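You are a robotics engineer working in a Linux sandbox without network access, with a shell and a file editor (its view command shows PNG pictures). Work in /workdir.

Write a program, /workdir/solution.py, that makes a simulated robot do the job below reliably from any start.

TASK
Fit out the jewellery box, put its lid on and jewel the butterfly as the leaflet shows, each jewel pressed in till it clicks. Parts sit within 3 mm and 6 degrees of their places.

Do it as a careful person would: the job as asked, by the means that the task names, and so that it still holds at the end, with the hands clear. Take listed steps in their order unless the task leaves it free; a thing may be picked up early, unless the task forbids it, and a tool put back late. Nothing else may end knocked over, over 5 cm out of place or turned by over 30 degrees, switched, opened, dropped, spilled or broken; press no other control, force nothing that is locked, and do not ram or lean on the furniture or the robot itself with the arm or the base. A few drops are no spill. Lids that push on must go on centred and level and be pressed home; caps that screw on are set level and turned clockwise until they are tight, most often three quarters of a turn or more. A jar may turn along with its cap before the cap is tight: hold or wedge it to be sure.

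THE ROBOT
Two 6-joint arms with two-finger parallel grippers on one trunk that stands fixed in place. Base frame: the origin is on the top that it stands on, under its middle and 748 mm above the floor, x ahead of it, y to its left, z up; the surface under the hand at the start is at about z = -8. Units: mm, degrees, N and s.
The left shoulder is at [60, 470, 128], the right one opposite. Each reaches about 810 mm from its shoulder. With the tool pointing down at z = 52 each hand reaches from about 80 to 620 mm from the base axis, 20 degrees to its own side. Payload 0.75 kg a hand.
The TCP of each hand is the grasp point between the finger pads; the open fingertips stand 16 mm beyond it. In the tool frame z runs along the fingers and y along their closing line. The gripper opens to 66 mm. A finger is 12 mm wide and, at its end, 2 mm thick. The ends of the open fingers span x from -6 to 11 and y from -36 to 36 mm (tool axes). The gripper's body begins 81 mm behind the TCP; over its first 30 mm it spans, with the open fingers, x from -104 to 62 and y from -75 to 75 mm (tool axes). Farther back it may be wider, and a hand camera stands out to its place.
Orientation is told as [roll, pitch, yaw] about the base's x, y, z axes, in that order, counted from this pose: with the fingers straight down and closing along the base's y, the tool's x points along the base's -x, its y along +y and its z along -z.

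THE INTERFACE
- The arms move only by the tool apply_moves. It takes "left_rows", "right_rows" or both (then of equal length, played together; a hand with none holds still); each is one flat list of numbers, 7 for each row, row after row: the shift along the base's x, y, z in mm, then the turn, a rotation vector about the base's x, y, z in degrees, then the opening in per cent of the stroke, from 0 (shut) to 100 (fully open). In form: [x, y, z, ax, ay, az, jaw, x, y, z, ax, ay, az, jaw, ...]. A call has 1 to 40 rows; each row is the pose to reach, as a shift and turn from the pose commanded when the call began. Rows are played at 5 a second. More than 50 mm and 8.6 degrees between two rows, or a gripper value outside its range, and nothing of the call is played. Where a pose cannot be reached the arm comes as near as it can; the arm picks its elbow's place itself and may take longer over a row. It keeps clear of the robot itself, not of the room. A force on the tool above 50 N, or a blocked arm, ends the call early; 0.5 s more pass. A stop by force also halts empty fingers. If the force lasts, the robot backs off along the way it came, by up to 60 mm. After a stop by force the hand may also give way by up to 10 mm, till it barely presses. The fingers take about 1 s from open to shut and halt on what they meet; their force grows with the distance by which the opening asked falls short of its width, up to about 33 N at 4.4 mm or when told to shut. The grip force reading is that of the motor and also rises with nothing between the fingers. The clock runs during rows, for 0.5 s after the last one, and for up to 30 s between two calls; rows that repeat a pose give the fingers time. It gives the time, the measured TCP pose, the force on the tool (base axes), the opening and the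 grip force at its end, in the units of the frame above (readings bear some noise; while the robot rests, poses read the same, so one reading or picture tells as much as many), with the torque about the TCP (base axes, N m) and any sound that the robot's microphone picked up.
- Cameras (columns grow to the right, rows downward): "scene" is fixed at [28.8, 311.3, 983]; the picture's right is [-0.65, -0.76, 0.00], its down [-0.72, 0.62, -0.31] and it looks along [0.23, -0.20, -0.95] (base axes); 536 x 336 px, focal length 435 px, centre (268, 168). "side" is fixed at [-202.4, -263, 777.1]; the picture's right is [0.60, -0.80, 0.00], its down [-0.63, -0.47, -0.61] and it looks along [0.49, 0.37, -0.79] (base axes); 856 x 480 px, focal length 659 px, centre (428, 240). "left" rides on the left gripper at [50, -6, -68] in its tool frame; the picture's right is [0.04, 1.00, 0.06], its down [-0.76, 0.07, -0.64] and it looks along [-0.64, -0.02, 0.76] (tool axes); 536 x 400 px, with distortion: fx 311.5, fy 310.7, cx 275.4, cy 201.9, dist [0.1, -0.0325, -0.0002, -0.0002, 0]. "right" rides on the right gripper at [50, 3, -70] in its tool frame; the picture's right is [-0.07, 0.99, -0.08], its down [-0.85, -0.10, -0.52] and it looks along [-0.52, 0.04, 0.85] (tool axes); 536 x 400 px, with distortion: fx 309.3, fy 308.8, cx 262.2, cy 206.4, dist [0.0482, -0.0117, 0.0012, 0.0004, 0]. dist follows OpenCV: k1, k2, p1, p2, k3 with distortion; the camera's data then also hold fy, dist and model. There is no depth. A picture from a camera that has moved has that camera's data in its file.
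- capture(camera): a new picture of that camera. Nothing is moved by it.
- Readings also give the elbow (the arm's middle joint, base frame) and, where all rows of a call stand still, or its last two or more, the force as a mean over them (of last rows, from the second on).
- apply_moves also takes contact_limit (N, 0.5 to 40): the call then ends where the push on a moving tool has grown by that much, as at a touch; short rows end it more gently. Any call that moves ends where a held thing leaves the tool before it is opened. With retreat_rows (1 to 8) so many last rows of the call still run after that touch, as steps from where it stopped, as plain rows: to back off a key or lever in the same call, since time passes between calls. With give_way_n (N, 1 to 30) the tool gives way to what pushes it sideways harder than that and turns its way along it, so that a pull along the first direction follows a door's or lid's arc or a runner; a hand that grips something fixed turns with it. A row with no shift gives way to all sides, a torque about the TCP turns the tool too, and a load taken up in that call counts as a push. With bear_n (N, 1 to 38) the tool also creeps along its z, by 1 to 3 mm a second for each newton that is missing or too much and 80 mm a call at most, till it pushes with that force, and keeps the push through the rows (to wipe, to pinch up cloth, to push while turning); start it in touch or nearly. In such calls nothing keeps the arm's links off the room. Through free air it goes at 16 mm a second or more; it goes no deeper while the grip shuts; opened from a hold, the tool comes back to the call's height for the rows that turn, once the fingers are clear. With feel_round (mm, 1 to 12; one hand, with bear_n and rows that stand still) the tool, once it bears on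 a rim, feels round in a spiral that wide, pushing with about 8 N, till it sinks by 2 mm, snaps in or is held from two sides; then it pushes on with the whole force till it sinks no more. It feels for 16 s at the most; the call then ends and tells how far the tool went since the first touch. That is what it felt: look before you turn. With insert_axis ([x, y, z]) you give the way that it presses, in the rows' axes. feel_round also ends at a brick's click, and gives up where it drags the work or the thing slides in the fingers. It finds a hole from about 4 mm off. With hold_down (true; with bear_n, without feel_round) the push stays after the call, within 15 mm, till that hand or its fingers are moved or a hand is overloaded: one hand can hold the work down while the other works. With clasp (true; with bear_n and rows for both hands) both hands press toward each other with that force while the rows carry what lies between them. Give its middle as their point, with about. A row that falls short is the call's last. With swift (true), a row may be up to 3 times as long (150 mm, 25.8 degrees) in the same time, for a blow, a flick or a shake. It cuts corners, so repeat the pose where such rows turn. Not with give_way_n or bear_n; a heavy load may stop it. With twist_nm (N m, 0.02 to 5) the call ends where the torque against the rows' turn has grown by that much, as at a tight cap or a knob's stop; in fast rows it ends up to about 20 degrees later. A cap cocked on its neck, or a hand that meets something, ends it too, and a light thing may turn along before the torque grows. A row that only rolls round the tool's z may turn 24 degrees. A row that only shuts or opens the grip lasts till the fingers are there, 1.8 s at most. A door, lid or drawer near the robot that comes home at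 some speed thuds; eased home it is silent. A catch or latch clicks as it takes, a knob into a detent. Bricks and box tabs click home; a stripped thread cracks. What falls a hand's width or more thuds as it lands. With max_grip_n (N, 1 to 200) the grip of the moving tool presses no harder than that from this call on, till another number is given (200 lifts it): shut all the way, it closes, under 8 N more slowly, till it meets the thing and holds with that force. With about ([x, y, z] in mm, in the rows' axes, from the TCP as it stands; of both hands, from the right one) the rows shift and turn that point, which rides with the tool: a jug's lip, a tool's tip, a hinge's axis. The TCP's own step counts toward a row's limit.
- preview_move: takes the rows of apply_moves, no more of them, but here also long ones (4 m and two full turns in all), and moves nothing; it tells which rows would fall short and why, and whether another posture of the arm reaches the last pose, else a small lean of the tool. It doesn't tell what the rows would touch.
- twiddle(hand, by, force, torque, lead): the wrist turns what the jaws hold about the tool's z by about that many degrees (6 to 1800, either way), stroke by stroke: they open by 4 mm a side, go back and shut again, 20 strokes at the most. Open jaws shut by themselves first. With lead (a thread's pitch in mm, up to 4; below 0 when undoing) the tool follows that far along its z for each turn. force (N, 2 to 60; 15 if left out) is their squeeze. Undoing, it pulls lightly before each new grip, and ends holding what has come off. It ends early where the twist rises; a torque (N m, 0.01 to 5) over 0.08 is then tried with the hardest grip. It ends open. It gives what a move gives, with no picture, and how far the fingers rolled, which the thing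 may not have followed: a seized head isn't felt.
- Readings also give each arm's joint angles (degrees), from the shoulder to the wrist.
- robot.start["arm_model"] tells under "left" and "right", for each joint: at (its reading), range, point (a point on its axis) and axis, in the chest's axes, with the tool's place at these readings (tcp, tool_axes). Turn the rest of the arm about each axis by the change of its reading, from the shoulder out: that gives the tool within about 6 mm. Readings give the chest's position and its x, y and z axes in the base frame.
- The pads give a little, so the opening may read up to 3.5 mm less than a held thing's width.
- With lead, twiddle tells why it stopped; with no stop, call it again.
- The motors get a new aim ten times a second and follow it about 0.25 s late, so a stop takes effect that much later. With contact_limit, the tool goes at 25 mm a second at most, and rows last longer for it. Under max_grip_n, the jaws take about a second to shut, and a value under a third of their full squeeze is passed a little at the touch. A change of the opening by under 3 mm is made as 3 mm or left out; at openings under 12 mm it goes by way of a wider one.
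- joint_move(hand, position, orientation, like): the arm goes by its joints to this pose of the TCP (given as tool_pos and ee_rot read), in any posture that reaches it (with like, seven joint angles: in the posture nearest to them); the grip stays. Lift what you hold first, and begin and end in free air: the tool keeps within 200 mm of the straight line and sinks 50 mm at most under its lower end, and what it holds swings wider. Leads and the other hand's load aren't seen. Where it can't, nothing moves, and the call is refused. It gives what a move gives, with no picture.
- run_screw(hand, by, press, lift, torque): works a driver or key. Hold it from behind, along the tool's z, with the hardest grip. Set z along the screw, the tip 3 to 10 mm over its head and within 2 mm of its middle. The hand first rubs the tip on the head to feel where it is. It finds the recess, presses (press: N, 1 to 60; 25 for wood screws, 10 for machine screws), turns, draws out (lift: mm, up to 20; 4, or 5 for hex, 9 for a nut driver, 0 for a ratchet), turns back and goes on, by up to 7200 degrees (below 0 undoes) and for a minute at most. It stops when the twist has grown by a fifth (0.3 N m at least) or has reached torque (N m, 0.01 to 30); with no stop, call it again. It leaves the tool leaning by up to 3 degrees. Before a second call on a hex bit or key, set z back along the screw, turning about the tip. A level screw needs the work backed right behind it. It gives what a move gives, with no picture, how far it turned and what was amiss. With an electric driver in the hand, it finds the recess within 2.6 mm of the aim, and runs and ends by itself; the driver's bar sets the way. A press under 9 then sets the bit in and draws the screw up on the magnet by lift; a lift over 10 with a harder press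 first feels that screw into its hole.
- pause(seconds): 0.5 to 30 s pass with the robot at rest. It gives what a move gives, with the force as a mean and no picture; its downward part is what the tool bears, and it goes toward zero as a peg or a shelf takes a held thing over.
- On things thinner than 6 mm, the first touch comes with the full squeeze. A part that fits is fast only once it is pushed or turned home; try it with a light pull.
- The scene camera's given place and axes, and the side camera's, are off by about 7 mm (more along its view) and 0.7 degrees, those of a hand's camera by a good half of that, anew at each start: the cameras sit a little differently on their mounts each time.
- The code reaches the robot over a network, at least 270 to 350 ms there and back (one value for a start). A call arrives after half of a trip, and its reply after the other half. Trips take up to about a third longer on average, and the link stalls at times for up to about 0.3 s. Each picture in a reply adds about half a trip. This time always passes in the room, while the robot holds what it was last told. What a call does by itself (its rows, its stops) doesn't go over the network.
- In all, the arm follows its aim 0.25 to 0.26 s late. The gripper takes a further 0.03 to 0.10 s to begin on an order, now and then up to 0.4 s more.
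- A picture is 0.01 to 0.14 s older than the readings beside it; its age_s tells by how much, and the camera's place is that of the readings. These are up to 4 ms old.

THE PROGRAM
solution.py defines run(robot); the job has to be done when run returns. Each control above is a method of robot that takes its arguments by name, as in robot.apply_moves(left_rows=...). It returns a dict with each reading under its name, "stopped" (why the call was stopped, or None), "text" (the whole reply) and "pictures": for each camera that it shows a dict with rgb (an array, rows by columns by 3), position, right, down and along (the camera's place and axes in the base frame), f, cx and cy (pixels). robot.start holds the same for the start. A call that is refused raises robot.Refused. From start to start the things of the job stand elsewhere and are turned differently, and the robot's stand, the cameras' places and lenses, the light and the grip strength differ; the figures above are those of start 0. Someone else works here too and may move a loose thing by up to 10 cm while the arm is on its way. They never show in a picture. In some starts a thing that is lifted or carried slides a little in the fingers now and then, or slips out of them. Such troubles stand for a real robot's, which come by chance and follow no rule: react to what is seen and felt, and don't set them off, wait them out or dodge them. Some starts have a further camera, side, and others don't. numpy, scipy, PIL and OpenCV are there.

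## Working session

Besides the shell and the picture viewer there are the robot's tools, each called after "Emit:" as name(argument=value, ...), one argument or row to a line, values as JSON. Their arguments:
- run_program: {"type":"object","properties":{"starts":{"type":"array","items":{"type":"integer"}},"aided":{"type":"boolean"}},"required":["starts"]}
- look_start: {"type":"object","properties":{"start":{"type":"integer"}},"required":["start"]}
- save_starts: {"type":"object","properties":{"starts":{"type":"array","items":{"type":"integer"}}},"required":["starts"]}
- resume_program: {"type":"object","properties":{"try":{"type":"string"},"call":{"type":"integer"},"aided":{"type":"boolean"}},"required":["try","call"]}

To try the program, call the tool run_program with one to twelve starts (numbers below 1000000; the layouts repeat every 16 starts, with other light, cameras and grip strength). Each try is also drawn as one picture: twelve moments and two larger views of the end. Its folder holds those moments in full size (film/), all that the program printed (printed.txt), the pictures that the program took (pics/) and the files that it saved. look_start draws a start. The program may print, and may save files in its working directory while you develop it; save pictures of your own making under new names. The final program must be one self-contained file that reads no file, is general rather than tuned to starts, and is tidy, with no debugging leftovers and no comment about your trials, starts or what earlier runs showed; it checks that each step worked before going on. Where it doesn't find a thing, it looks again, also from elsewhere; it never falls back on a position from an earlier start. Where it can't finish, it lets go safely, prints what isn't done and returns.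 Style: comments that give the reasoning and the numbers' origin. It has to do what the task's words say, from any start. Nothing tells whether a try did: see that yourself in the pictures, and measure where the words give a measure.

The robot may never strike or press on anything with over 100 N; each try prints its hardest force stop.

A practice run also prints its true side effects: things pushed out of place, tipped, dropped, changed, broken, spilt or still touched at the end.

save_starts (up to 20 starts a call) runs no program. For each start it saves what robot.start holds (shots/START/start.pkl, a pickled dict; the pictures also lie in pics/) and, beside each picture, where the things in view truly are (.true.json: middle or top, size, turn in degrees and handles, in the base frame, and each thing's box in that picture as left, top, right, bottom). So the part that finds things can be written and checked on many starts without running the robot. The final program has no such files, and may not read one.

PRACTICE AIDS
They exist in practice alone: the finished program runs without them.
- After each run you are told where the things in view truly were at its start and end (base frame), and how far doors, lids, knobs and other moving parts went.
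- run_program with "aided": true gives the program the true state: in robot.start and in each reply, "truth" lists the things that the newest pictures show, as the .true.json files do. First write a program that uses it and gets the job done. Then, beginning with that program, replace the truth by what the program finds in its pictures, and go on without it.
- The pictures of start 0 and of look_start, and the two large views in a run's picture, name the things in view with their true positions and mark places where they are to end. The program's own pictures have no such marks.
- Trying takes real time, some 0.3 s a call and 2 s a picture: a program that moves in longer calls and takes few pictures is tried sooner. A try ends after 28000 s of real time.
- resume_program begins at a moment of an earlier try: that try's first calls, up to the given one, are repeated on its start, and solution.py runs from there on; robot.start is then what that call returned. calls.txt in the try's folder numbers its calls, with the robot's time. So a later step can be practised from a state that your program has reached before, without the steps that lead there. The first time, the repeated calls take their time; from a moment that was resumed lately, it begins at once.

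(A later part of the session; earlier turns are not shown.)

```bash
cd /workdir && cat src/45_things.py
```

```text
# ---------------------------------------------------------------------------------------------
# The things on the bench: how each is recognised, gripped and seated.
# ---------------------------------------------------------------------------------------------

COARSE, FINE = (16, 10, 6, 3, 2, 2), (8, 5, 3, 2, 2)       # reaches of a fit, in pixels
JEWELS = {"small pink jewel": (SMALL, PINK), "small teal jewel": (SMALL, TEAL), "small blue jewel": (SMALL, BLUE),
          "large teal jewel": (LARGE, TEAL), "large purple jewel": (LARGE, PURPLE)}


def best_fit(fits, least_share):
    """The fit that explains the most edges, with a fine for those that it misses; None if all are poor."""
    return max((fit for fit in fits if fit.share > least_share and fit.found > 10),
               key=lambda fit: fit.found * (1 - 0.4 / fit.share), default=None)


class Thing:
    """A thing with edges for the camera, and blocks (lowest corner, highest corner) to keep clear of."""

    rounding = 0.0

    def __init__(self, name, blocks):
        self.name, self.blocks = name, np.array(blocks, float)
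        self.hull = np.vstack([grid(*block.T) for block in self.blocks])
        self.pose, self.lost = None, True
        self.guests = []         # the parts that are seated in it

    def bare(self, edges, eye):
        """Those of its edges that its guests do not hide."""
        return unhidden(edges, eye, [bounds(apply(part.seat, part.hull), 1) for part in self.guests])

    def distances(self, points):
        """How far each point is from each block; below zero it is inside."""
        local = apply(inverse(self.pose), points).reshape(-1, 1, 3)
        out = np.maximum(self.blocks[:, 0] - local, local - self.blocks[:, 1])
        aside = norm(out[..., :2].clip(0)) + out[..., :2].max(2).clip(None, 0) - self.rounding
        out = np.stack([aside, out[..., 2]], -1)
        return norm(out.clip(0)) + out.max(2).clip(None, 0)

    def track(self, views, doubt, least_share=0.6):
        """Correct its place by about so many mm, and its yaw by half as many degrees. False if it is not there."""
        spread = np.array([1, 1, 0.3, 0.01, 0.01, 0.5]) * doubt
        fit = best_fit([fit_pose(views, self.edges, self.pose, spread, COARSE if doubt > 2 else FINE,
                                 axes=pose(R=self.pose[:3, :3].T))], least_share)
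        if fit:
            self.pose = fit.pose
        return bool(fit)


class Box(Thing):
    def __init__(self):
        super().__init__("box", BOX_BLOCKS)

    def edges(self, eye):
        return self.bare(box_edges(eye), eye)

    def clasp_votes(self, view):
        """Above zero if the picture shows the bright clasp on the -y wall or bare wood on the other."""
        votes = 0.0
        for side in (1, -1):
            wall = grid((-6, 0, 6, -36, -30, -24, 24, 30, 36), (-side * (BOX_Y + 1),), (31, 35, 39))
            pixels = view.project(apply(self.pose, wall)).reshape(3, -1, 2)
            eye = apply(inverse(self.pose), view.pose[:3, 3]) - wall.mean(0)
            seen = view.shows(pixels).all(1)
            if angle_between(eye, -side * Y) < 75 and seen[0] and seen[1:].any():
                middle, *beside = sample(view.rgb, pixels[seen])[..., 1].mean(1)
                votes += side * np.clip(middle / (np.mean(beside) + 1e-6) - 1.25, -0.2, 0.2)
        return votes


class Board(Thing):
    edges = staticmethod(board_edges)

    def __init__(self):
        super().__init__("board", [((-BOARD_X, -BOARD_Y, 0), (BOARD_X, BOARD_Y, BOARD_TOP))])


class Grasp:
    """The tool's pose in a part's frame: spun about the part's z, and leant about the closing line."""

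    def __init__(self, tip, spin, lean, width, cost=0.0):
        R = rot_z(spin) @ rot_y(lean) @ FINGERS_DOWN
        self.pose, self.lean, self.width, self.cost = pose(tip - R @ TIP, R), lean, width, cost


class Part(Thing):
    """A thing that has to be brought to its seat, a pose in the frame of its host."""

    host = seat = None
    pressed = jammed = False
    way_in = []                  # stretches of poses over its seat; after each it is felt whether it went on
    nudges = np.outer((0, 0, 1.5, -1.5), X)  # where it does not go in, it is tried again, then to the sides
    symmetry = (0, 180)          # turns about its z that make no difference
    least_share = 0.8            # of its edges that have to be seen to recognise it
    look_from = 160.0
    sight_lines = (-Z, -Z)       # the ways to look at it, in its own frame
    most_lean = 30               # of the fingers, while they seat it
    drop = 0.0                   # it is let go this far over its seat
    guided = 3.5                 # this far over that, it has found its way in
    press = 16.0                 # N to push it home with
    leeway = (2.5, 2.5, 2.5, 4, 2, 3)        # how far it may be seen off its seat, along and about its own axes

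    def __init__(self, name, blocks):
        super().__init__(name, blocks)
        self.kinds = [name]

    @property
    def done(self):
        return self.host is not None and self in self.host.guests

    @property
    def pose(self):
        """Once it is seated, it and its host move as one."""
        return self.host.pose @ self.seat if self.done else self.loose_pose

    @pose.setter
    def pose(self, T):
        if self.done:
            self.host.pose = T @ inverse(self.seat)
        self.loose_pose = T

    def alike(self, T):
        return [T @ pose(R=rot_z(yaw)) for yaw in self.symmetry]

    def off_seat(self):
        """Shift and turn from its seat."""
        return min((pose_twist(inverse(T) @ self.pose) for T in self.alike(self.host.pose @ self.seat)),
                   key=lambda off: norm(off[3:]))

    def turns_left(self, tilt):
        """How many more times it has to be turned over if it is let go at this tilt."""
        return 0 if tilt < 1 else np.inf

    def held_edges(self, grip, gap):
        return self.edges

    def in_hand(self, view, grip, fresh):
        """A fit of how it sits in the fingers. The grip has the tool's axes and lies where the fingers press.

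        One picture can hardly tell a shift across the fingers from one along them. A fresh grip errs across them;
        later on, the part can have slid toward their tips or swivelled.
        """
        spread, shifts = np.array(self.slack, float), (2 * X, -2 * X)
        if not fresh:
            spread[[0, 2]], shifts = (0.25 * spread[0], 3), (4 * Z, -4 * Z)
        starts = [0 * X, *shifts, *np.outer((2.5, -2.5), spread * np.eye(6)[4])]
        return fit_pose([view], self.held_edges(grip, view.gap), self.pose, spread, COARSE, starts, grip)

    def in_box(self, views):
        """A fit of it in its seat or lodged over that, where the box and the other parts hide much of it; or None."""
        def fitted(edges, place, spread, reaches):
            def showing(eye):
                own = edges(eye)
                return unhidden((apply(place, own[0]), *own), apply(place, eye), blocks)[1:]

            return fit_pose(views, showing, self.host.pose @ place, spread, reaches)

        blocks = [*self.host.blocks] + [bounds(apply(part.seat, part.hull)) for part in self.host.guests]
        return (best_fit([fitted(self.seated_edges, self.seat, (2, 2, 1, 0.5, 0.3, 2), FINE)], 0.9 * self.least_share)
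                or best_fit([fitted(self.edges, self.seat @ T, (3, 2, 4, 4, 4, 2), COARSE) for T in self.lodgings()],
                            self.least_share))


class Divider(Part):
    look_from = 200.0
    sight_lines = ((0, 0.45, -1), (0, -0.45, -1))
    nudges = np.outer((0, 0, 2, -2), Y)
    guided = 6.0
    press = 12.0
    slack = (2, 0.3, 1, 0.5, 1.5, 1)
    leeway = (3, 2.5, 3, 4, 2, 3)

    def __init__(self, name, half):
        super().__init__(name, [np.outer((-1, 1), (half, DIVIDER_HALF, DIVIDER_TOP))])
        self.half = half
        # It has only a millimetre of play, so it goes in aslant, well clear of the wall at its lower end. That end
        # then leans on the wall while the other end comes down, which therefore cannot miss. Farther down it
        # levels out, or it would wedge, and circles to find its slots.
        rim = BOX_TOP - FLOOR
        entry = [(4.8, 0, rim + 16), (4.8, 0, rim + 12), (-3.6, 0, rim), (-3.6, 0, rim - 3)]
        way = [shifted(self.slanted(np.interp(z, (rim - 17, rim - 3), (0, -8)), 0), (x, y, z))
               for x, y, z in (*entry, *helix(rim - 3.5, rim - 27, 2) * MIRROR_X)]
        self.way_in = [way[:20], way[20:36], way[36:]]

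    def slanted(self, first, second):
        """Its pose over the seat when its two ends are so high."""
        return pose(Z * ((first + second) / 2 - DIVIDER_TOP),
                    rot_y(np.degrees(np.arcsin((first - second) / 2 / self.half)))) @ pose(Z * DIVIDER_TOP)

    def edges(self, eye):
        return divider_edges(self.half)

    seated_edges = edges

    def grasps(self):
        # An end or a notch close to the camera shows how it sits in the fingers. 10 mm deep leaves the
        # fingertips above the clips and the jewels.
        places = (0, -14, 46, -46) if self.half > 70 else (-16, -22, -30, 16, 28)
        return [Grasp((x, 0, DIVIDER_TOP - 10), 0, lean, 2 * DIVIDER_HALF, 0.25 * abs(x - places[self.half < 70]))
                for x in places for lean in range(-30, 31, 10)]

    def lodgings(self):
        """Each end may be down, on its ribs or on the rim."""
        return [self.slanted(*ends) for ends in itertools.product((0, 14, 28, 40), repeat=2)]

    def recognise(self, views):
        starts = [(x, y, 0, 0, pitch) for x, y, pitch in np.vstack([(0, 0, 0), 7 * np.eye(3), -7 * np.eye(3)])]
        return best_fit([fit_pose(views, self.edges, self.pose, (6, 6, 3, 0.1, 6, 4), COARSE, starts)], self.least_share)


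class Pad(Part):
    edges, seated_edges = staticmethod(pad_edges), staticmethod(partial(pad_edges, in_cell=True))
    least_share = 0.55
    most_lean = 20
    drop = 9.0                   # there is no room for the open fingers beside it in its cell
    # The ribs leave it less than a millimetre to either side, so it circles as it comes down between them.
    way_in = [[pose(point + Y) for point in (Z * 44, Z * 30, *helix(29, 15, 1.7), Z * 13)]]
    press = 8.0
    slack = (1.5, 0.2, 1, 0.5, 4, 0.5)
    leeway = (3, 3.2, 3.5, 5, 5, 5.5)

    def __init__(self):
        super().__init__("ring pad", [(-PAD_HALVES, PAD_HALVES)])

    def grasps(self):
        found = []
        for spin, lean in itertools.product((0, 90), range(-180, 180, 10)):
            up = (rot_z(spin) @ rot_y(lean))[:, 2]
            surface = 1 / np.abs(up / PAD_HALVES).max()
            found.append(Grasp(up * (surface - 13), spin, lean, 2 * PAD_HALVES[0 if spin else 1]))
        return found

    def held_edges(self, grip, gap):
        def squashed(eye):
            points, directions, signs = pad_edges(eye / scale)
            return points * scale, unit(directions * scale), signs

        scale = np.where(np.abs(grip[:3, 1]) > 0.7, gap / 2 / PAD_HALVES, 1)
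        return squashed

    def lodgings(self):
        """It may stick on its way down, or be tipped toward any side."""
        tips = np.vstack([(0, 0, 0), ring(22, 4), ring(44, 4)])
        return [pose(Z * z, rot(tip)) for tip in tips for z in (8, 16, 24)]

    def turns_left(self, tilt):
        return tilt / 40 if tilt < 30 else 1 + abs(tilt - 90) / 40 if tilt < 115 else np.inf

    def recognise(self, views):
        places = grid(*[np.arange(-12.5, 13, 2.5)] * 2, (-11, -5, 0, 5, 11)) + self.pose[:3, 3]
        guesses = []
        for face, count in ((np.eye(3), 4), (rot_y(90), 3), (rot(X * 90), 3), (rot_y(180), 2)):
            guesses += match(views, pad_edges, [rot_z(yaw) @ face for yaw in range(0, 360, 11)], places, 1.5)[:count]
        fits = [fit_pose(views, pad_edges, T, (4, 4, 4, 10, 10, 10), COARSE) for T in guesses]
        return best_fit(fits, self.least_share)


class Lid(Part):
    symmetry = (0,)
    look_from = 220.0
    most_lean = 20
    way_in = [[pose(Z * 10)]]    # its lip is 6 mm deep
    nudges = np.vstack([(0, 0, 0), ring(1.4, 4), ring(2.6, 6)])
    press = 24.0
    slack = (2, 1, 2, 2, 3, 2)               # how far it may be off in the fingers, along and about the tool's axes
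    leeway = (150, 150, 2.5, 1.5, 1.2, 60)   # level and at this height, its lip can only be inside the box

    def __init__(self):
        super().__init__("lid", [((-BOX_X, -BOX_Y, -LID_FACE), (BOX_X, BOX_Y, 0)), HANDLE_BLOCK])

    def edges(self, eye):
        return self.bare(lid_edges(eye), eye)

    def grasps(self):
        return [Grasp(Z * (4 + abs(lean) / 12), spin, lean, 15) for spin in (90, 270) for lean in range(-20, 21, 10)]

    def recognise(self, views):
        return best_fit([fit_pose(views, self.edges, self.pose, (8, 8, 5, 4, 4, 4), (24,) + COARSE)], 0.75)


class Jewel(Part):
    """A jewel, or a spot that may be one. Its kinds are those that it could still turn out to be."""

    symmetry = range(0, 360, 15)
    look_from = 140.0
    most_lean = 10
    way_in = [[pose(Z * 9.5)]]   # its peg is 6 mm long, and snaps in over the last 2 mm
    press = 44.0
    slack = (1.2, 0.3, 0.3, 0.3, 0.5, 0.1)
    leeway = (4, 4, 5, 8, 8, 180)            # its click tells the rest

    def __init__(self, kinds, T):
        super().__init__("jewel", [((0, 0, -BEZEL), (0, 0, 2 * BEZEL))])
        self.pose, self.lost = T, False
        self.narrow_to(kinds)

    def narrow_to(self, kinds):
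        self.kinds = kinds
        self.rounding, self.colour = max(JEWELS[kind] for kind in kinds)
        self.hull = np.vstack([ring(PEG_RADIUS - 0.5, 16, -PEG_END), ring(0.96 * self.rounding, 24, -BEZEL),
                               ring(self.rounding, 24, BEZEL), ring(self.rounding / 2, 8, BEZEL + self.rounding / 2)])

    def edges(self, eye):
        """Seen aslant from above, the far facets mirror what is behind them, so their edge is left out."""
        edges = points, _, signs = jewel_edges(self.rounding, self.colour, eye)
        far = (signs != ANY) & (points[:, :2] @ unit(eye[:2]) < -0.3 * self.rounding)
        return select(edges, ~far) if 27 < angle_between(eye, Z) < 50 else edges

    def grasps(self):
        # From above the tips stop short of the bezel's foot; from the side they go well past its widest part.
        return [Grasp(rot_y(lean)[:, 2] * -(1.7 + 2.3 * np.sin(np.radians(lean)) ** 2), 0, lean, 2 * self.rounding)
                for lean in range(-180, 180, 5)]

    def turns_left(self, tilt):
        # Up to 55 degrees it falls onto peg and rim, up to 105 onto its side, and beyond that back onto its crown.
        return 0 if tilt < 1 else 1 + abs(tilt - 35) / 200 if tilt < 52 else 2 + (max(tilt - 95, 0) / 10) ** 2

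    def recognise(self, views):
        places = grid(*[np.arange(-10.5, 11, 1.5)] * 2, (-6, -3, 0, 3)) + self.pose[:3, 3]
        fits = []
        for kind in self.kinds:
            radius, colour = JEWELS[kind]
            edges = partial(jewel_edges, radius, colour)
            # It stands, lies on peg and rim, leans on something, lies on its side, on a facet or on its crown.
            for slant, loose in ((0, 0), (74 - 3.3 * radius, 3), (68, 5), (93, 2), (132, 6), (180, 0)):
                turns = [rot_z(yaw) @ rot_y(slant) for yaw in range(0, 360, 20 if loose else 360)]
                for T in match(views, edges, turns, places, 0.8)[:2]:
                    fit = fit_pose(views, edges, T, (3, 3, 2, 3 * loose + 0.01, loose + 0.01, 0.01), FINE)
                    fit.kind, fit.worth = kind, fit.share * true_colours(views, edges, fit.pose, colour)
                    fits.append(fit)
        # A standing jewel's bezel mirrors the ground and hardly shows, so it gets a head start.
        fit = max(fits, key=lambda fit: fit.worth * (1.25 if tilt(fit.pose) < 5 else 1))
        if fit.worth < 0.5 or fit.share < 0.65:
            return None
        # Face down it shows only its size.
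        self.narrow_to([kind for kind in self.kinds if JEWELS[kind][0] == JEWELS[fit.kind][0]]
                       if tilt(fit.pose) > 115 else [fit.kind])
        return fit


def true_colours(views, edges, T, colour):
    """For a jewel at this pose: the share of its edges that have the stone's colour, or none, just inside them."""
    right = [False]
    for view in views:
        seen = inverse(view.pose) @ T
        points, directions, signs = edges(inverse(seen)[:3, 3])
        pixels, normals = view.trace(seen, points, directions)
        # Colours bleed across an edge, yet a stone may show as no more than a sliver: so two depths are tried.
        inside = pixels + np.multiply.outer((1.2, 2.6), normals) * view.focal[0] / seen[2, 3]
        tints = {hue: tint(sample(view.rgb, inside), hue) for hue in HUES}
        most = np.max(list(tints.values()), 0)
        fitting = np.where(signs == ANY, most[1] < 0.35, (tints[colour] >= most.clip(0.22)).any(0))
        right += list(fitting[view.shows(pixels)])
    return np.mean(right)
```

```bash
cd /workdir && cat src/50_bench.py src/60_stock.py src/70_plan.py
```

```text
# ---------------------------------------------------------------------------------------------
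# The bench: how the hands get about without touching anything, and how they are calibrated.
# ---------------------------------------------------------------------------------------------

CRUISE = 105.0           # of the lowest point of hand and load over the table; the lidded box is 82 mm high
TRUNK_RADIUS = 60.0


def finger_points(gap):
    """Points on the outside of both fingers, which widen like wedges from their tips (tool frame)."""
    points = WEDGE + Y * gap / 2
    return np.vstack([points, points * MIRROR_Y])


WEDGE = np.array([(x, y, TIP[2] - back) for back in (0, 3, 6, 10, 15, 21, 28, 36, 45, 54)
                  for x in np.linspace(-3.5 - 0.36 * back, 7.5 + 0.2 * back, 4) for y in (0.1 * back, 2 + 0.44 * back)])


def hand_turn(yaw, lean=(0, 0, 0)):
    """The fingers pointing down, turned by the yaw and then leant by a rotation vector."""
    return rot(lean) @ rot_z(yaw) @ FINGERS_DOWN


class Bench:
    """The arms and the things, with the ways to look at those and to calibrate on them."""

    def __init__(self, robot):
        self.robot = robot
        self.left, self.right = self.arms = Arm(robot, "left"), Arm(robot, "right")
        self.working = None
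        self.table = -5.0
        self.box, self.board, self.lid, self.pad = Box(), Board(), Lid(), Pad()
        self.dividers = [Divider("long divider", 80.5), Divider("short divider", 55.5), Divider("short divider", 55.5)]
        self.jewels = []
        self.sightings = []

    def parts(self):
        return [*self.dividers, self.pad, self.lid, *self.jewels]

    def placed(self, but=None):
        """The things that are known to lie about."""
        return [thing for thing in (self.box, self.board, *self.parts())
                if not thing.lost and thing not in (but, self.left.load, self.right.load)]

    def gaps(self, points, but=None):
        """How near these points come to the trunk, to the leaflet and to each block of the things close by."""
        # The leaflet stands behind the kit and leans back; the wall here is a safe stand-in for it.
        behind = max([420] + [apply(thing.pose, thing.hull)[:, 0].max() + 15 for thing in self.placed()
                              if thing is but or thing not in self.jewels])
        gaps = [norm(points[:, :2]).min() - TRUNK_RADIUS, behind + (points @ (-1, 0, 0.5)).min() - 0.5 * self.table]
        for thing in self.placed(but):
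            if norm(points - thing.pose[:3, 3]).min() < norm(thing.hull).max() + 60:
                gaps += list(thing.distances(points).min(0))
        return np.array(gaps)

    def hand_gaps(self, T, opening, but=None):
        """The same for a hand, and the table. The coarse points of its body count as 8 mm nearer."""
        fingers, body = apply(T, finger_points(opening)), apply(T, HAND_POINTS)
        return np.r_[self.gaps(fingers, but), fingers[:, 2].min() - self.table + 2,
                     self.gaps(body, but) - 8, body[:, 2].min() - self.table - 8]

    def nearer_arm(self, point):
        return min(self.arms, key=lambda arm: norm(arm.shoulder - point))

    def lifted(self, arm, T):
        return shifted(T, Z * max(self.table + CRUISE - arm.lowest(T), 0))

    def park(self):
        if self.working:
            self.travel(self.working, pose((300, 1.15 * self.working.shoulder[1], 230), FINGERS_DOWN))
        self.working = None

    def travel(self, arm, T):
        """Bring a hand to a pose in free air, over the top of the things, while the other keeps out of the way."""
        if self.working is not arm:
            self.park()
        self.working = arm
        if not arm.aim_known:
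            arm.glide(self.lifted(arm, arm.tool()), step=20)
            arm.rehome(arm.tool())
        start = arm.tool()
        if norm((T - start)[:2, 3]) < 25 and np.abs(wrap(arm.joints_for(T) - arm.q)).max() < 15:
            return arm.glide(T, step=20)
        arm.swing(self.lifted(arm, start), self.lifted(arm, T), T)

    def viewpoints(self, arm, point, distance, aside=0.0):
        """Poses of a hand in reach, with their joints, from which its camera sees a point above the fingers."""
        sight = apply(arm.mount, unit((aside, -0.4 if arm.load else -0.22, 1)) * distance)
        leans = np.vstack([(0, 0, 0), ring(14, 6), ring(28, 8)])
        for yaw, lean in itertools.product(range(-180, 180, 20), leans):
            R = hand_turn(yaw, lean)
            T = pose(point - R @ sight, R)
            if arm.lowest(T) > self.table + (CRUISE if arm.load else 0.3 * min(distance, 200)) and arm.margin(T) > 3:
                yield T, arm.joints_for(T)

    def hidden(self, point, T, arm):
        """Whether something stands between a point and the camera of a hand at this pose."""
        way = unit((T @ arm.mount)[:3, 3] - point)
        return self.gaps(point + np.outer(np.arange(24, 100, 3), way)).min() < 2

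    def look_at(self, arm, point, distance, way=-Z, unlike=()):
        """A picture of a point, taken about along a way, with little travel, and not from where others were."""
        def cost(option):
            eye = (option[0] @ arm.mount)[:3, 3]
            crowd = sum(max(28 - angle_between(eye - point, view.pose[:3, 3] - point), 0) for view in unlike)
            return angle_between(point - eye, way) + 0.15 * np.abs(option[1] - arm.q).max() + 2 * crowd

        if arm.opening < STROKE and not arm.load:
            arm.jaws(STROKE)
        for stretch in (1, 1.25, 1.6, 2, 2.5):
            clear = (T for T, _ in sorted(self.viewpoints(arm, point, distance * stretch), key=cost)
                     if self.hand_gaps(T, STROKE).min() > 0.11 * min(distance, 200))
            options = list(itertools.islice(clear, 25))
            if options:
                self.travel(arm, min(options, key=lambda T: self.hidden(point, T, arm)))
                return arm.look().without([arm.load] if arm.load else [])
        raise Trouble(f"the {arm.name} camera cannot get a view of {np.round(point)}")

    def circle(self, arm, point, count):
        """Pictures of a point from poses as unlike each other as can be, so that every joint's error shows."""
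        options = []
        for distance, aside in itertools.product(range(220, 500, 50), (0, 0.4, -0.4)):
            if (distance < 330 and not aside) or len(options) < 60:
                options += [(T, q) for T, q in self.viewpoints(arm, point, distance, aside)
                            if angle_between((T @ arm.mount)[:3, 3] - point, Z) < 54
                            and self.hand_gaps(T, STROKE).min() > 24]
        if not options:
            return
        joints = np.array([q for _, q in options]) * (2, 1.5, 1, 2, 2, 1)
        chosen = [norm(joints - joints.mean(0)).argmin()]
        while len(chosen) < count:
            chosen.append(norm(joints[:, None] - joints[chosen]).min(1).argmax())
        for index in sorted(chosen, key=lambda index: joints[index, 5] * -np.sign(arm.q[5])):
            self.travel(arm, options[index][0])
            yield arm.look()

    def height(self, thing):
        """How high the origin of box or lid is over the table."""
        return 0.0 if thing is self.box else LID_ON_BOX if self.lid.pressed else LID_FACE

    def spot(self, thing, views, middle, radius):
        """The box or the lid in pictures whose own pose may be centimetres and degrees off; or None."""
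        middle = np.r_[middle[:2], self.table + self.height(thing)]
        guesses = scan(views, thing.edges(Z * 1000), middle, radius, range(0, 360, 4), 4, 4)
        fits = [fit_pose(views, thing.edges, T, (15, 15, 15, 4, 4, 4), COARSE, grid([0], [0], (-10, 0, 10)))
                for _, T in guesses]
        return best_fit([fit for fit in fits if fit.found > 170 - 8 * len(thing.guests)], 0.8)

    def sight(self, thing, view, middle, radius):
        fit = self.spot(thing, [view], middle, radius)
        if fit:
            self.sightings.append((thing, view, inverse(view.pose) @ fit.pose))
            thing.pose, thing.lost = level(fit.pose), False
        return fit

    def adjust(self):
        """Fit the arms' errors and the table's height so that box and lid lie level and alike in all pictures.

        True if all but one of them agree in the end; otherwise something was moved in between.
        """
        spread = np.r_[np.tile([1, 0.5, 0.5, 3, 3, 4, 6, 6, 6, 0.5, 0.5, 0.5, 2, 2, 2, 0.4, 0.4, 0.4], 2), 8]
        pairs = np.array([(i, j) for i, j in itertools.combinations(range(len(self.sightings)), 2)
                          if self.sightings[i][0] is self.sightings[j][0]], int).reshape(-1, 2)
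        heights = [self.height(thing) for thing, _, _ in self.sightings]

        def misses(values, scale):
            self.left.errors, self.right.errors, (rise,) = np.split(values * spread, (18, 36))
            self.table = rise - 5
            T = np.array([view.arm.tool(view.q) @ view.arm.mount @ seen for _, view, seen in self.sightings])
            places = np.c_[T[:, :2, 3], heading(T[:, :, 0].T)]
            apart = places[pairs[:, 0]] - places[pairs[:, 1]]
            apart[:, 2] = 2 * wrap(apart[:, 2], 180)
            # One picture gives a place to about 0.5 mm and a tilt to about 0.006.
            off = np.r_[(T[:, 2, 3] - heights - self.table) / 0.5, T[:, :2, 2].ravel() / 0.006, apart.ravel() / 1.5]
            return np.r_[np.sign(off) * scale * np.sqrt(np.log1p((off / scale) ** 2)), values]

        values = np.zeros(37)
        for scale in (20, 6, 1.5):
            best = least_squares(misses, values, args=(scale,), max_nfev=15, ftol=1e-4)
            values = best.x
        misses(values, scale)
        for arm, slope in zip(self.arms, np.split(best.jac / spread, (18, 36), axis=1)):
            arm.certainty = slope.T @ slope
        seen_at = {}
        for thing, view, seen in self.sightings:
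            view.arm.register(view)
            T = view.pose @ seen
            thing.pose = pose((*T[:2, 3], self.table + self.height(thing)), rot_z(heading(T[:3, 0])))
            seen_at.setdefault(thing, []).append(T[:2, 3])
        return sum((norm(places - np.median(places, 0)) > 5).sum() for places in seen_at.values()) < 2

    def polish(self, arm, views, things):
        """Refine an arm's errors on the edges of things that stand level, in pictures from all round."""
        def moved(k, values):
            *shift, yaw = values[18 + 4 * k:][:4]
            return things[k].pose @ pose(shift, rot_z(yaw))

        def place(view, k, values):
            return inverse(arm.tool(view.q, arm.errors + values[:18]) @ arm.mount) @ moved(k, values)

        views = [view for view in views if view.arm is arm]
        covariance = block_diag(np.linalg.inv(arm.certainty), *[np.diag([3, 3, 0.4, 2]) ** 2] * len(things))
        fit = fit_edges([(view, thing.edges, partial(place, view, k))
                         for view in views for k, thing in enumerate(things)], covariance, FINE)
        arm.errors = arm.errors + fit.values[:18]
        for k, thing in enumerate(things):
            thing.pose = moved(k, fit.values)
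        for view in views:
            arm.register(view)

    def calibrate(self):
        """Find the errors of cameras and arms, and where box and lid lie."""
        for arm in self.arms:
            arm.rehome(shifted(arm.tool(), Z * 15))
            views = []
            for opening in (20, 42, STROKE):
                arm.jaws(opening)
                views.append(arm.look())
            arm.fit_mount(views)
        self.working = self.right
        for _ in range(4):
            self.sightings, missing = [], [self.box, self.lid]
            for point in grid((280, 200, 340), (150, 400, 0, 570, 280, -150)):
                if missing:
                    view = self.look_at(self.left, point, 380)
                    missing = [thing for thing in missing if not self.sight(thing, view, point, 220)]
            if missing:
                raise Trouble(f"the {missing[0].name} is nowhere to be seen")
            # The left hand sees the box both before and after the right one, so a move in between would show.
            for arm, thing, count in ((self.left, self.lid, 6), (self.left, self.box, 8),
                                      (self.right, self.box, 10), (self.left, self.box, 2)):
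                for view in self.circle(arm, thing.pose[:3, 3] + Z * 30 * (thing is self.box), count):
                    self.sight(thing, view, thing.pose[:3, 3], 130)
            if self.adjust():
                return
            self.left.errors = self.right.errors = np.zeros(18)
        raise Trouble("the pictures of box and lid do not agree")

# ---------------------------------------------------------------------------------------------
# Finding the things, and finding them again when they have moved.
# ---------------------------------------------------------------------------------------------

class Stock(Bench):
    """Keeps track of where everything lies."""

    def close_views(self, arm, point, distance, ways=(-Z, -Z)):
        first = self.look_at(arm, point, distance, ways[0])
        return [first, self.look_at(arm, point, distance, ways[1], unlike=[first])]

    def locate(self, thing, arm):
        """Search for box or lid round its last place, then measure it from close by."""
        middle, facing, views, thing.lost = thing.pose[:3, 3], thing.pose[:3, 0], [], True
        for shift in np.vstack([(0, 0, 0), ring(80, 4), Y * 220, Y * -220]):
            views.append(self.look_at(arm, middle + shift, 320, unlike=views[-1:]))
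            fit = self.spot(thing, views[-1:], middle + shift, 170) or self.spot(thing, views, middle, 170)
            if not fit:
                continue
            # The box looks alike both ways round, but being pushed does not turn it that far.
            yaw = heading(fit.pose[:3, 0]) + 180 * (thing is self.box and fit.pose[:3, 0] @ facing < 0)
            thing.pose, thing.lost = pose((*fit.pose[:2, 3], self.table + self.height(thing)), rot_z(yaw)), False
            thing.lost = not thing.track(self.close_views(arm, apply(thing.pose, thing.hull).mean(0), 230), 4)
            if not thing.lost:
                return
        raise Trouble(f"the {thing.name} is nowhere to be seen")

    def find_clasp(self):
        """Tell the box's front from its back, by the pictures from all round it and if need be by more."""
        views = [view for thing, view, seen in self.sightings
                 if thing is self.box and norm((view.pose @ seen - self.box.pose)[:3, 3]) < 5]
        for side in (1, -1, 1, -1, 0):
            votes = sum(self.box.clasp_votes(view) for view in views)
            if abs(votes) > 0.3 * abs(side):
                self.box.pose = self.box.pose @ pose(R=rot_z(180 * (votes < 0)))
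                return
            wall = apply(self.box.pose, (0, side * BOX_Y, 35))
            views.append(self.look_at(self.nearer_arm(wall), wall, 230, self.box.pose[:3, :3] @ (0, -side, -1),
                                      views[-2:]))
        raise Trouble("the clasp cannot be made out")

    def survey(self, wide):
        """Pictures of the parts' side of the bench, which is to the right of the box; or of all of it."""
        rows = np.arange(-500, 700, 110) if wide else self.box.pose[1, 3] + np.arange(-420, 0, 110)
        views = []
        for k, y in enumerate(rows[::-1]):
            for x in (200, 340)[::(-1) ** k]:
                point = np.array([x, y, self.table + 15])
                views.append(self.look_at(self.nearer_arm(point), point, 260))
        return views

    def find_board(self, views, middle, radius):
        hits = scan(views, board_edges(Z), middle, radius, range(0, 360, 3), 3)
        fit = best_fit([fit_pose(views, board_edges, T, (4, 4, 1, 0.1, 0.1, 3), FINE) for _, T in hits], 0.45)
        if fit:
            self.board.pose, self.board.lost = fit.pose, False

    def find_dividers(self, views, middle, radius):
        for divider in self.dividers:
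            if not divider.done:
                hits = [hit for floor in (BOARD_TOP, 0) for hit in
                        scan(views, divider.edges(Z), middle + Z * (floor + DIVIDER_TOP), radius, range(0, 180, 2), 2)]
                fit = best_fit([fit_pose(views, divider.edges, T, (4, 3, 2, 0.1, 0.5, 2), FINE)
                                for score, T in hits if score > 0.2], 0.8)
                divider.lost = not fit
                if fit:
                    divider.pose = fit.pose
                    views = [view.without([divider]) for view in views]

    def leads(self, views, middle, radius, colours, width):
        """(strength, place, colour) of what may be a part of this width on the table or on the box, the best first."""
        found = []
        known = [thing for thing in self.placed() if thing is not self.board]
        for floor, reach, hidden in ((middle, radius, known),
                                     (self.box.pose[:3, 3] + Z * (52 if self.lid.done else 20), 130, self.lid.guests)):
            cell = 1.35 + width / 48
            places = level_grid(floor + Z * (8 + width / 4), cell, int(2 * reach / cell))
            flat = [top_down(view.without(hidden), places) for view in views]
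            # Many things are grey, so a grey spot counts for less.
            found += [(strength * (0.7 if colour == ANY else 1), place, colour)
                      for colour in colours for strength, place in spots(flat, places, colour, width)
                      if (floor is middle) != (np.abs(apply(inverse(self.box.pose), place)[:2]) < (BOX_X, BOX_Y)).all()]
        # Spots at the far back are more likely drawings on the leaflet.
        return sorted((lead for lead in found if lead[0] > 0.13), key=lambda lead: (lead[1][0] > 440, -lead[0]))

    def find_pad(self, views, middle, radius):
        self.pad.lost = True
        for _, place, _ in self.leads(views, middle, radius, [PURPLE], 80)[:3]:
            self.pad.pose = pose(place)
            if self.inspect(self.pad, self.nearer_arm(place)):
                return

    def find_jewels(self, views, middle, radius, trust_colours):
        self.jewels = [jewel for jewel in self.jewels if jewel.done]
        leads = self.leads(views, middle, radius, [ANY, *HUES], 32)
        for strength, place, _ in leads:
            if len(self.jewels) < 16 and all(norm(jewel.pose[:3, 3] - place) > 15 for jewel in self.jewels):
                colours = [lead[2] for lead in leads if norm(lead[1] - place) < 15 and lead[0] > 0.7 * strength]
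                self.jewels.append(Jewel([kind for kind, (_, colour) in JEWELS.items()
                                          if colour in colours or ANY in colours or not trust_colours], pose(place)))

    def take_stock(self, wide=False):
        """Find the board and all loose parts but the lid. The first time, the arms are also calibrated there."""
        views, first_time = self.survey(wide), self.board.lost
        middle = np.array([290, 100 if wide else self.box.pose[1, 3] - 250, self.table])
        area = middle, 620 if wide else 280
        self.find_board(views, *area)
        self.find_dividers([view.without([self.box]) for view in views], *area)
        if first_time and not self.board.lost:
            for arm, count in ((self.right, 6), (self.left, 4)):
                views += self.circle(arm, self.board.pose[:3, 3], count)
                self.polish(arm, views, [thing for thing in (self.board, *self.dividers) if not thing.lost])
        if not self.pad.done:
            self.jewels = []
            self.find_pad(views, *area)
        self.find_jewels(views, *area, trust_colours=not wide)

    def inspect(self, part, arm):
        """Look closely at a part, and at its host if it is in or on that. False if the part is not there."""
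        part.lost, host, fit = True, part.host, None
        ways = np.array(part.sight_lines) @ rot_z(heading(part.pose[:3, 0])).T
        views = self.close_views(arm, part.pose[:3, 3], part.look_from, ways)
        hosted = host and part is not self.lid and norm(part.off_seat()[:3]) < 30
        if hosted:
            place = inverse(host.pose) @ part.pose
            if not host.track([view.without([part]) for view in views], 3):
                self.locate(host, arm)
                views = self.close_views(arm, (host.pose @ place)[:3, 3], part.look_from, ways)
            part.pose = host.pose @ place
            fit = part.in_box(views) if host is self.box else None
        fit = fit or part.recognise(views)
        if not fit:
            return False
        part.pose, part.lost = fit.pose, False
        if part in self.jewels and not hosted:
            self.ground(part)
        return True

    def ground(self, jewel):
        """Two pictures leave a jewel's height in doubt, but it rests on table or board, or in a hole of that."""
        floors = [0, BOARD_TOP]
        if not self.board.lost:
            place = apply(inverse(self.board.pose), jewel.pose[:3, 3])[:2]
            beyond = (np.abs(place) - (BOARD_X, BOARD_Y)).max()
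            floors = [0] * int(beyond > -6) + [BOARD_TOP] * int(beyond < 6)
            if norm(BOARD_HOLES[:, :2] - place).min() < 7 and tilt(jewel.pose) < 5:
                floors = [BOARD_TOP + BEZEL - PEG_END]
        rise = min(self.table + np.array(floors) - apply(jewel.pose, jewel.hull)[:, 2].min(), key=abs)
        if abs(rise) < 5:
            jewel.pose = shifted(jewel.pose, Z * 0.85 * rise)

    def fetch(self, kind, host, seat):
        """A loose part of this kind, freshly seen; the one that was on its way to this seat comes first."""
        fitter = self.nearer_arm((host.pose @ seat)[:3, 3])
        for search in range(3):
            if search and kind in self.lid.kinds:
                self.locate(self.lid, self.nearer_arm(self.lid.pose[:3, 3]))
            elif search:
                self.take_stock(wide=search > 1)
            for part in sorted(self.parts(), key=lambda part: (part.seat is not seat, len(part.kinds) > 2)):
                if kind in part.kinds and not part.done and not part.lost:
                    part.host, part.seat, place = host, seat, part.pose[:3, 3]
                    arm = fitter if norm((fitter.shoulder - place)[:2]) < 600 else self.nearer_arm(place)
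                    if self.inspect(part, arm) and kind in part.kinds:
                        return part
        raise Trouble(f"the {kind} is nowhere to be seen")

# ---------------------------------------------------------------------------------------------
# Choosing hand and grip. Costs are in points; setting a part down to take it anew costs REGRASP.
# ---------------------------------------------------------------------------------------------

REGRASP = 30.0
Station = namedtuple("Station", "cost pose opening")       # a part's pose, and how far the fingers open there


class Planner(Stock):
    """Finds the cheapest way for a part to its seat: at once, or by way of the table."""

    def strain(self, arm, T):
        """The cost of an awkward posture."""
        lean, slant = angle_between(T[:3, 2], -Z), abs(90 - angle_between(T[:3, 1], Z))
        margin = arm.margin(shifted(T, Z * 20)) if lean < 46 and slant < 30 else -1
        return 0.25 * lean + 0.4 * slant + 1.5 * max(12 - margin, 0) if margin > 0 else np.inf

    def best_station(self, arm, part, grasp, options, limit=np.inf):
        """Of some (cost, pose) for a part, that where the hand has the easiest posture and the most room."""
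        best = Station(np.inf, None, None)
        for cost, T in sorted(((cost + self.strain(arm, T @ grasp.pose), T) for cost, T in options if cost < limit),
                              key=lambda option: option[0]):
            for slack, fine in ((5, 0), (2.5, 4)):
                if cost + fine < min(best.cost, limit):
                    gaps = self.hand_gaps(T @ grasp.pose, grasp.width + 2 * slack, part)
                    total = cost + fine + 0.6 * ((6 - gaps).clip(0) ** 2).sum()
                    if total < best.cost and gaps.min() > -2:
                        best = Station(total, T, grasp.width + 2 * slack)
        return best

    def at_seat(self, arm, part, grasp, turns):
        """The best way to get to a part's seat. The nearer the camera is to the host's middle, the more it sees."""
        seats = [shifted(part.seat, Z * part.drop) @ pose(R=rot_z(yaw)) for yaw in turns]
        options = [(0.1 * norm(apply(T @ grasp.pose, 30 * X)[:2]), part.host.pose @ T) for T in seats]
        return self.best_station(arm, part, grasp, options if abs(grasp.lean) <= part.most_lean else [])

    def at_table(self, arm, part, grasp, spot, limit=np.inf):
        """The best way to set a part down at a spot, as nearly upright as the grip allows."""
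        options = []
        for lean in range(-45, 46, 5):
            R = hand_turn(0, Y * lean) @ grasp.pose[:3, :3].T
            cost = REGRASP * (1 + part.turns_left(angle_between(R[:, 2], Z)))
            place = (*spot, self.table - (part.hull @ R[2]).min())
            for T in [pose(place, rot_z(yaw) @ R) for yaw in range(0, 360, 20) if cost < limit]:
                outline = np.vstack([part.hull * share for share in (0.25, 0.5, 0.75, 1)])
                options.append((cost + ((12 - self.gaps(apply(T, outline), part)).clip(0) ** 2).sum(), T))
        return self.best_station(arm, part, grasp, options, limit)

    def free_spot(self, arm, part):
        """A clear place on the table that both this hand and the one nearer to the seat can reach."""
        seat = (part.host.pose @ part.seat)[:3, 3]
        places = grid(range(130, 400, 10), range(-400, 660, 10), [self.table + 8])
        room = np.min([norm(places) - TRUNK_RADIUS] + [thing.distances(places).min(1) for thing in self.placed(part)], 0)
        cost = 0.03 * (norm(part.hull[:, :2]).max() + 50 - room).clip(0) ** 2 + 0.03 * norm(places - part.pose[:3, 3])
        for user in (arm, self.nearer_arm(seat)):
            # With the fingers straight down an arm reaches from 170 to 585 mm.
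            cost += 0.01 * (np.abs(norm((places - user.shoulder)[:, :2]) - 380) - 140).clip(0) ** 2
        return places[cost.argmin(), :2]

    def plan(self, part):
        """The hand, the grip and the station for picking a part up."""
        grasps = part.grasps()
        seatings = {(arm, grasp): self.at_seat(arm, part, grasp, part.symmetry).cost
                    for arm in self.arms for grasp in grasps}
        easiest = min(seatings.values())
        if easiest == np.inf:
            raise Trouble(f"no hand reaches the seat of the {part.name}")
        best, choice = np.inf, None
        for arm in self.arms:
            spot = self.free_spot(arm, part)
            for grasp in sorted(grasps, key=lambda grasp: abs(grasp.lean)):
                start = self.best_station(arm, part, grasp, [(grasp.cost, T) for T in part.alike(part.pose)], best)
                if start.cost < best:
                    onward = seatings[arm, grasp] - easiest
                    onward = min(onward, self.at_table(arm, part, grasp, spot, min(onward, best - start.cost)).cost)
                    if start.cost + onward < best:
                        best, choice = start.cost + onward, (arm, grasp, start, onward == seatings[arm, grasp] - easiest)
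        if not choice:
            raise Trouble(f"no hand can get at the {part.name}")
        return choice
```

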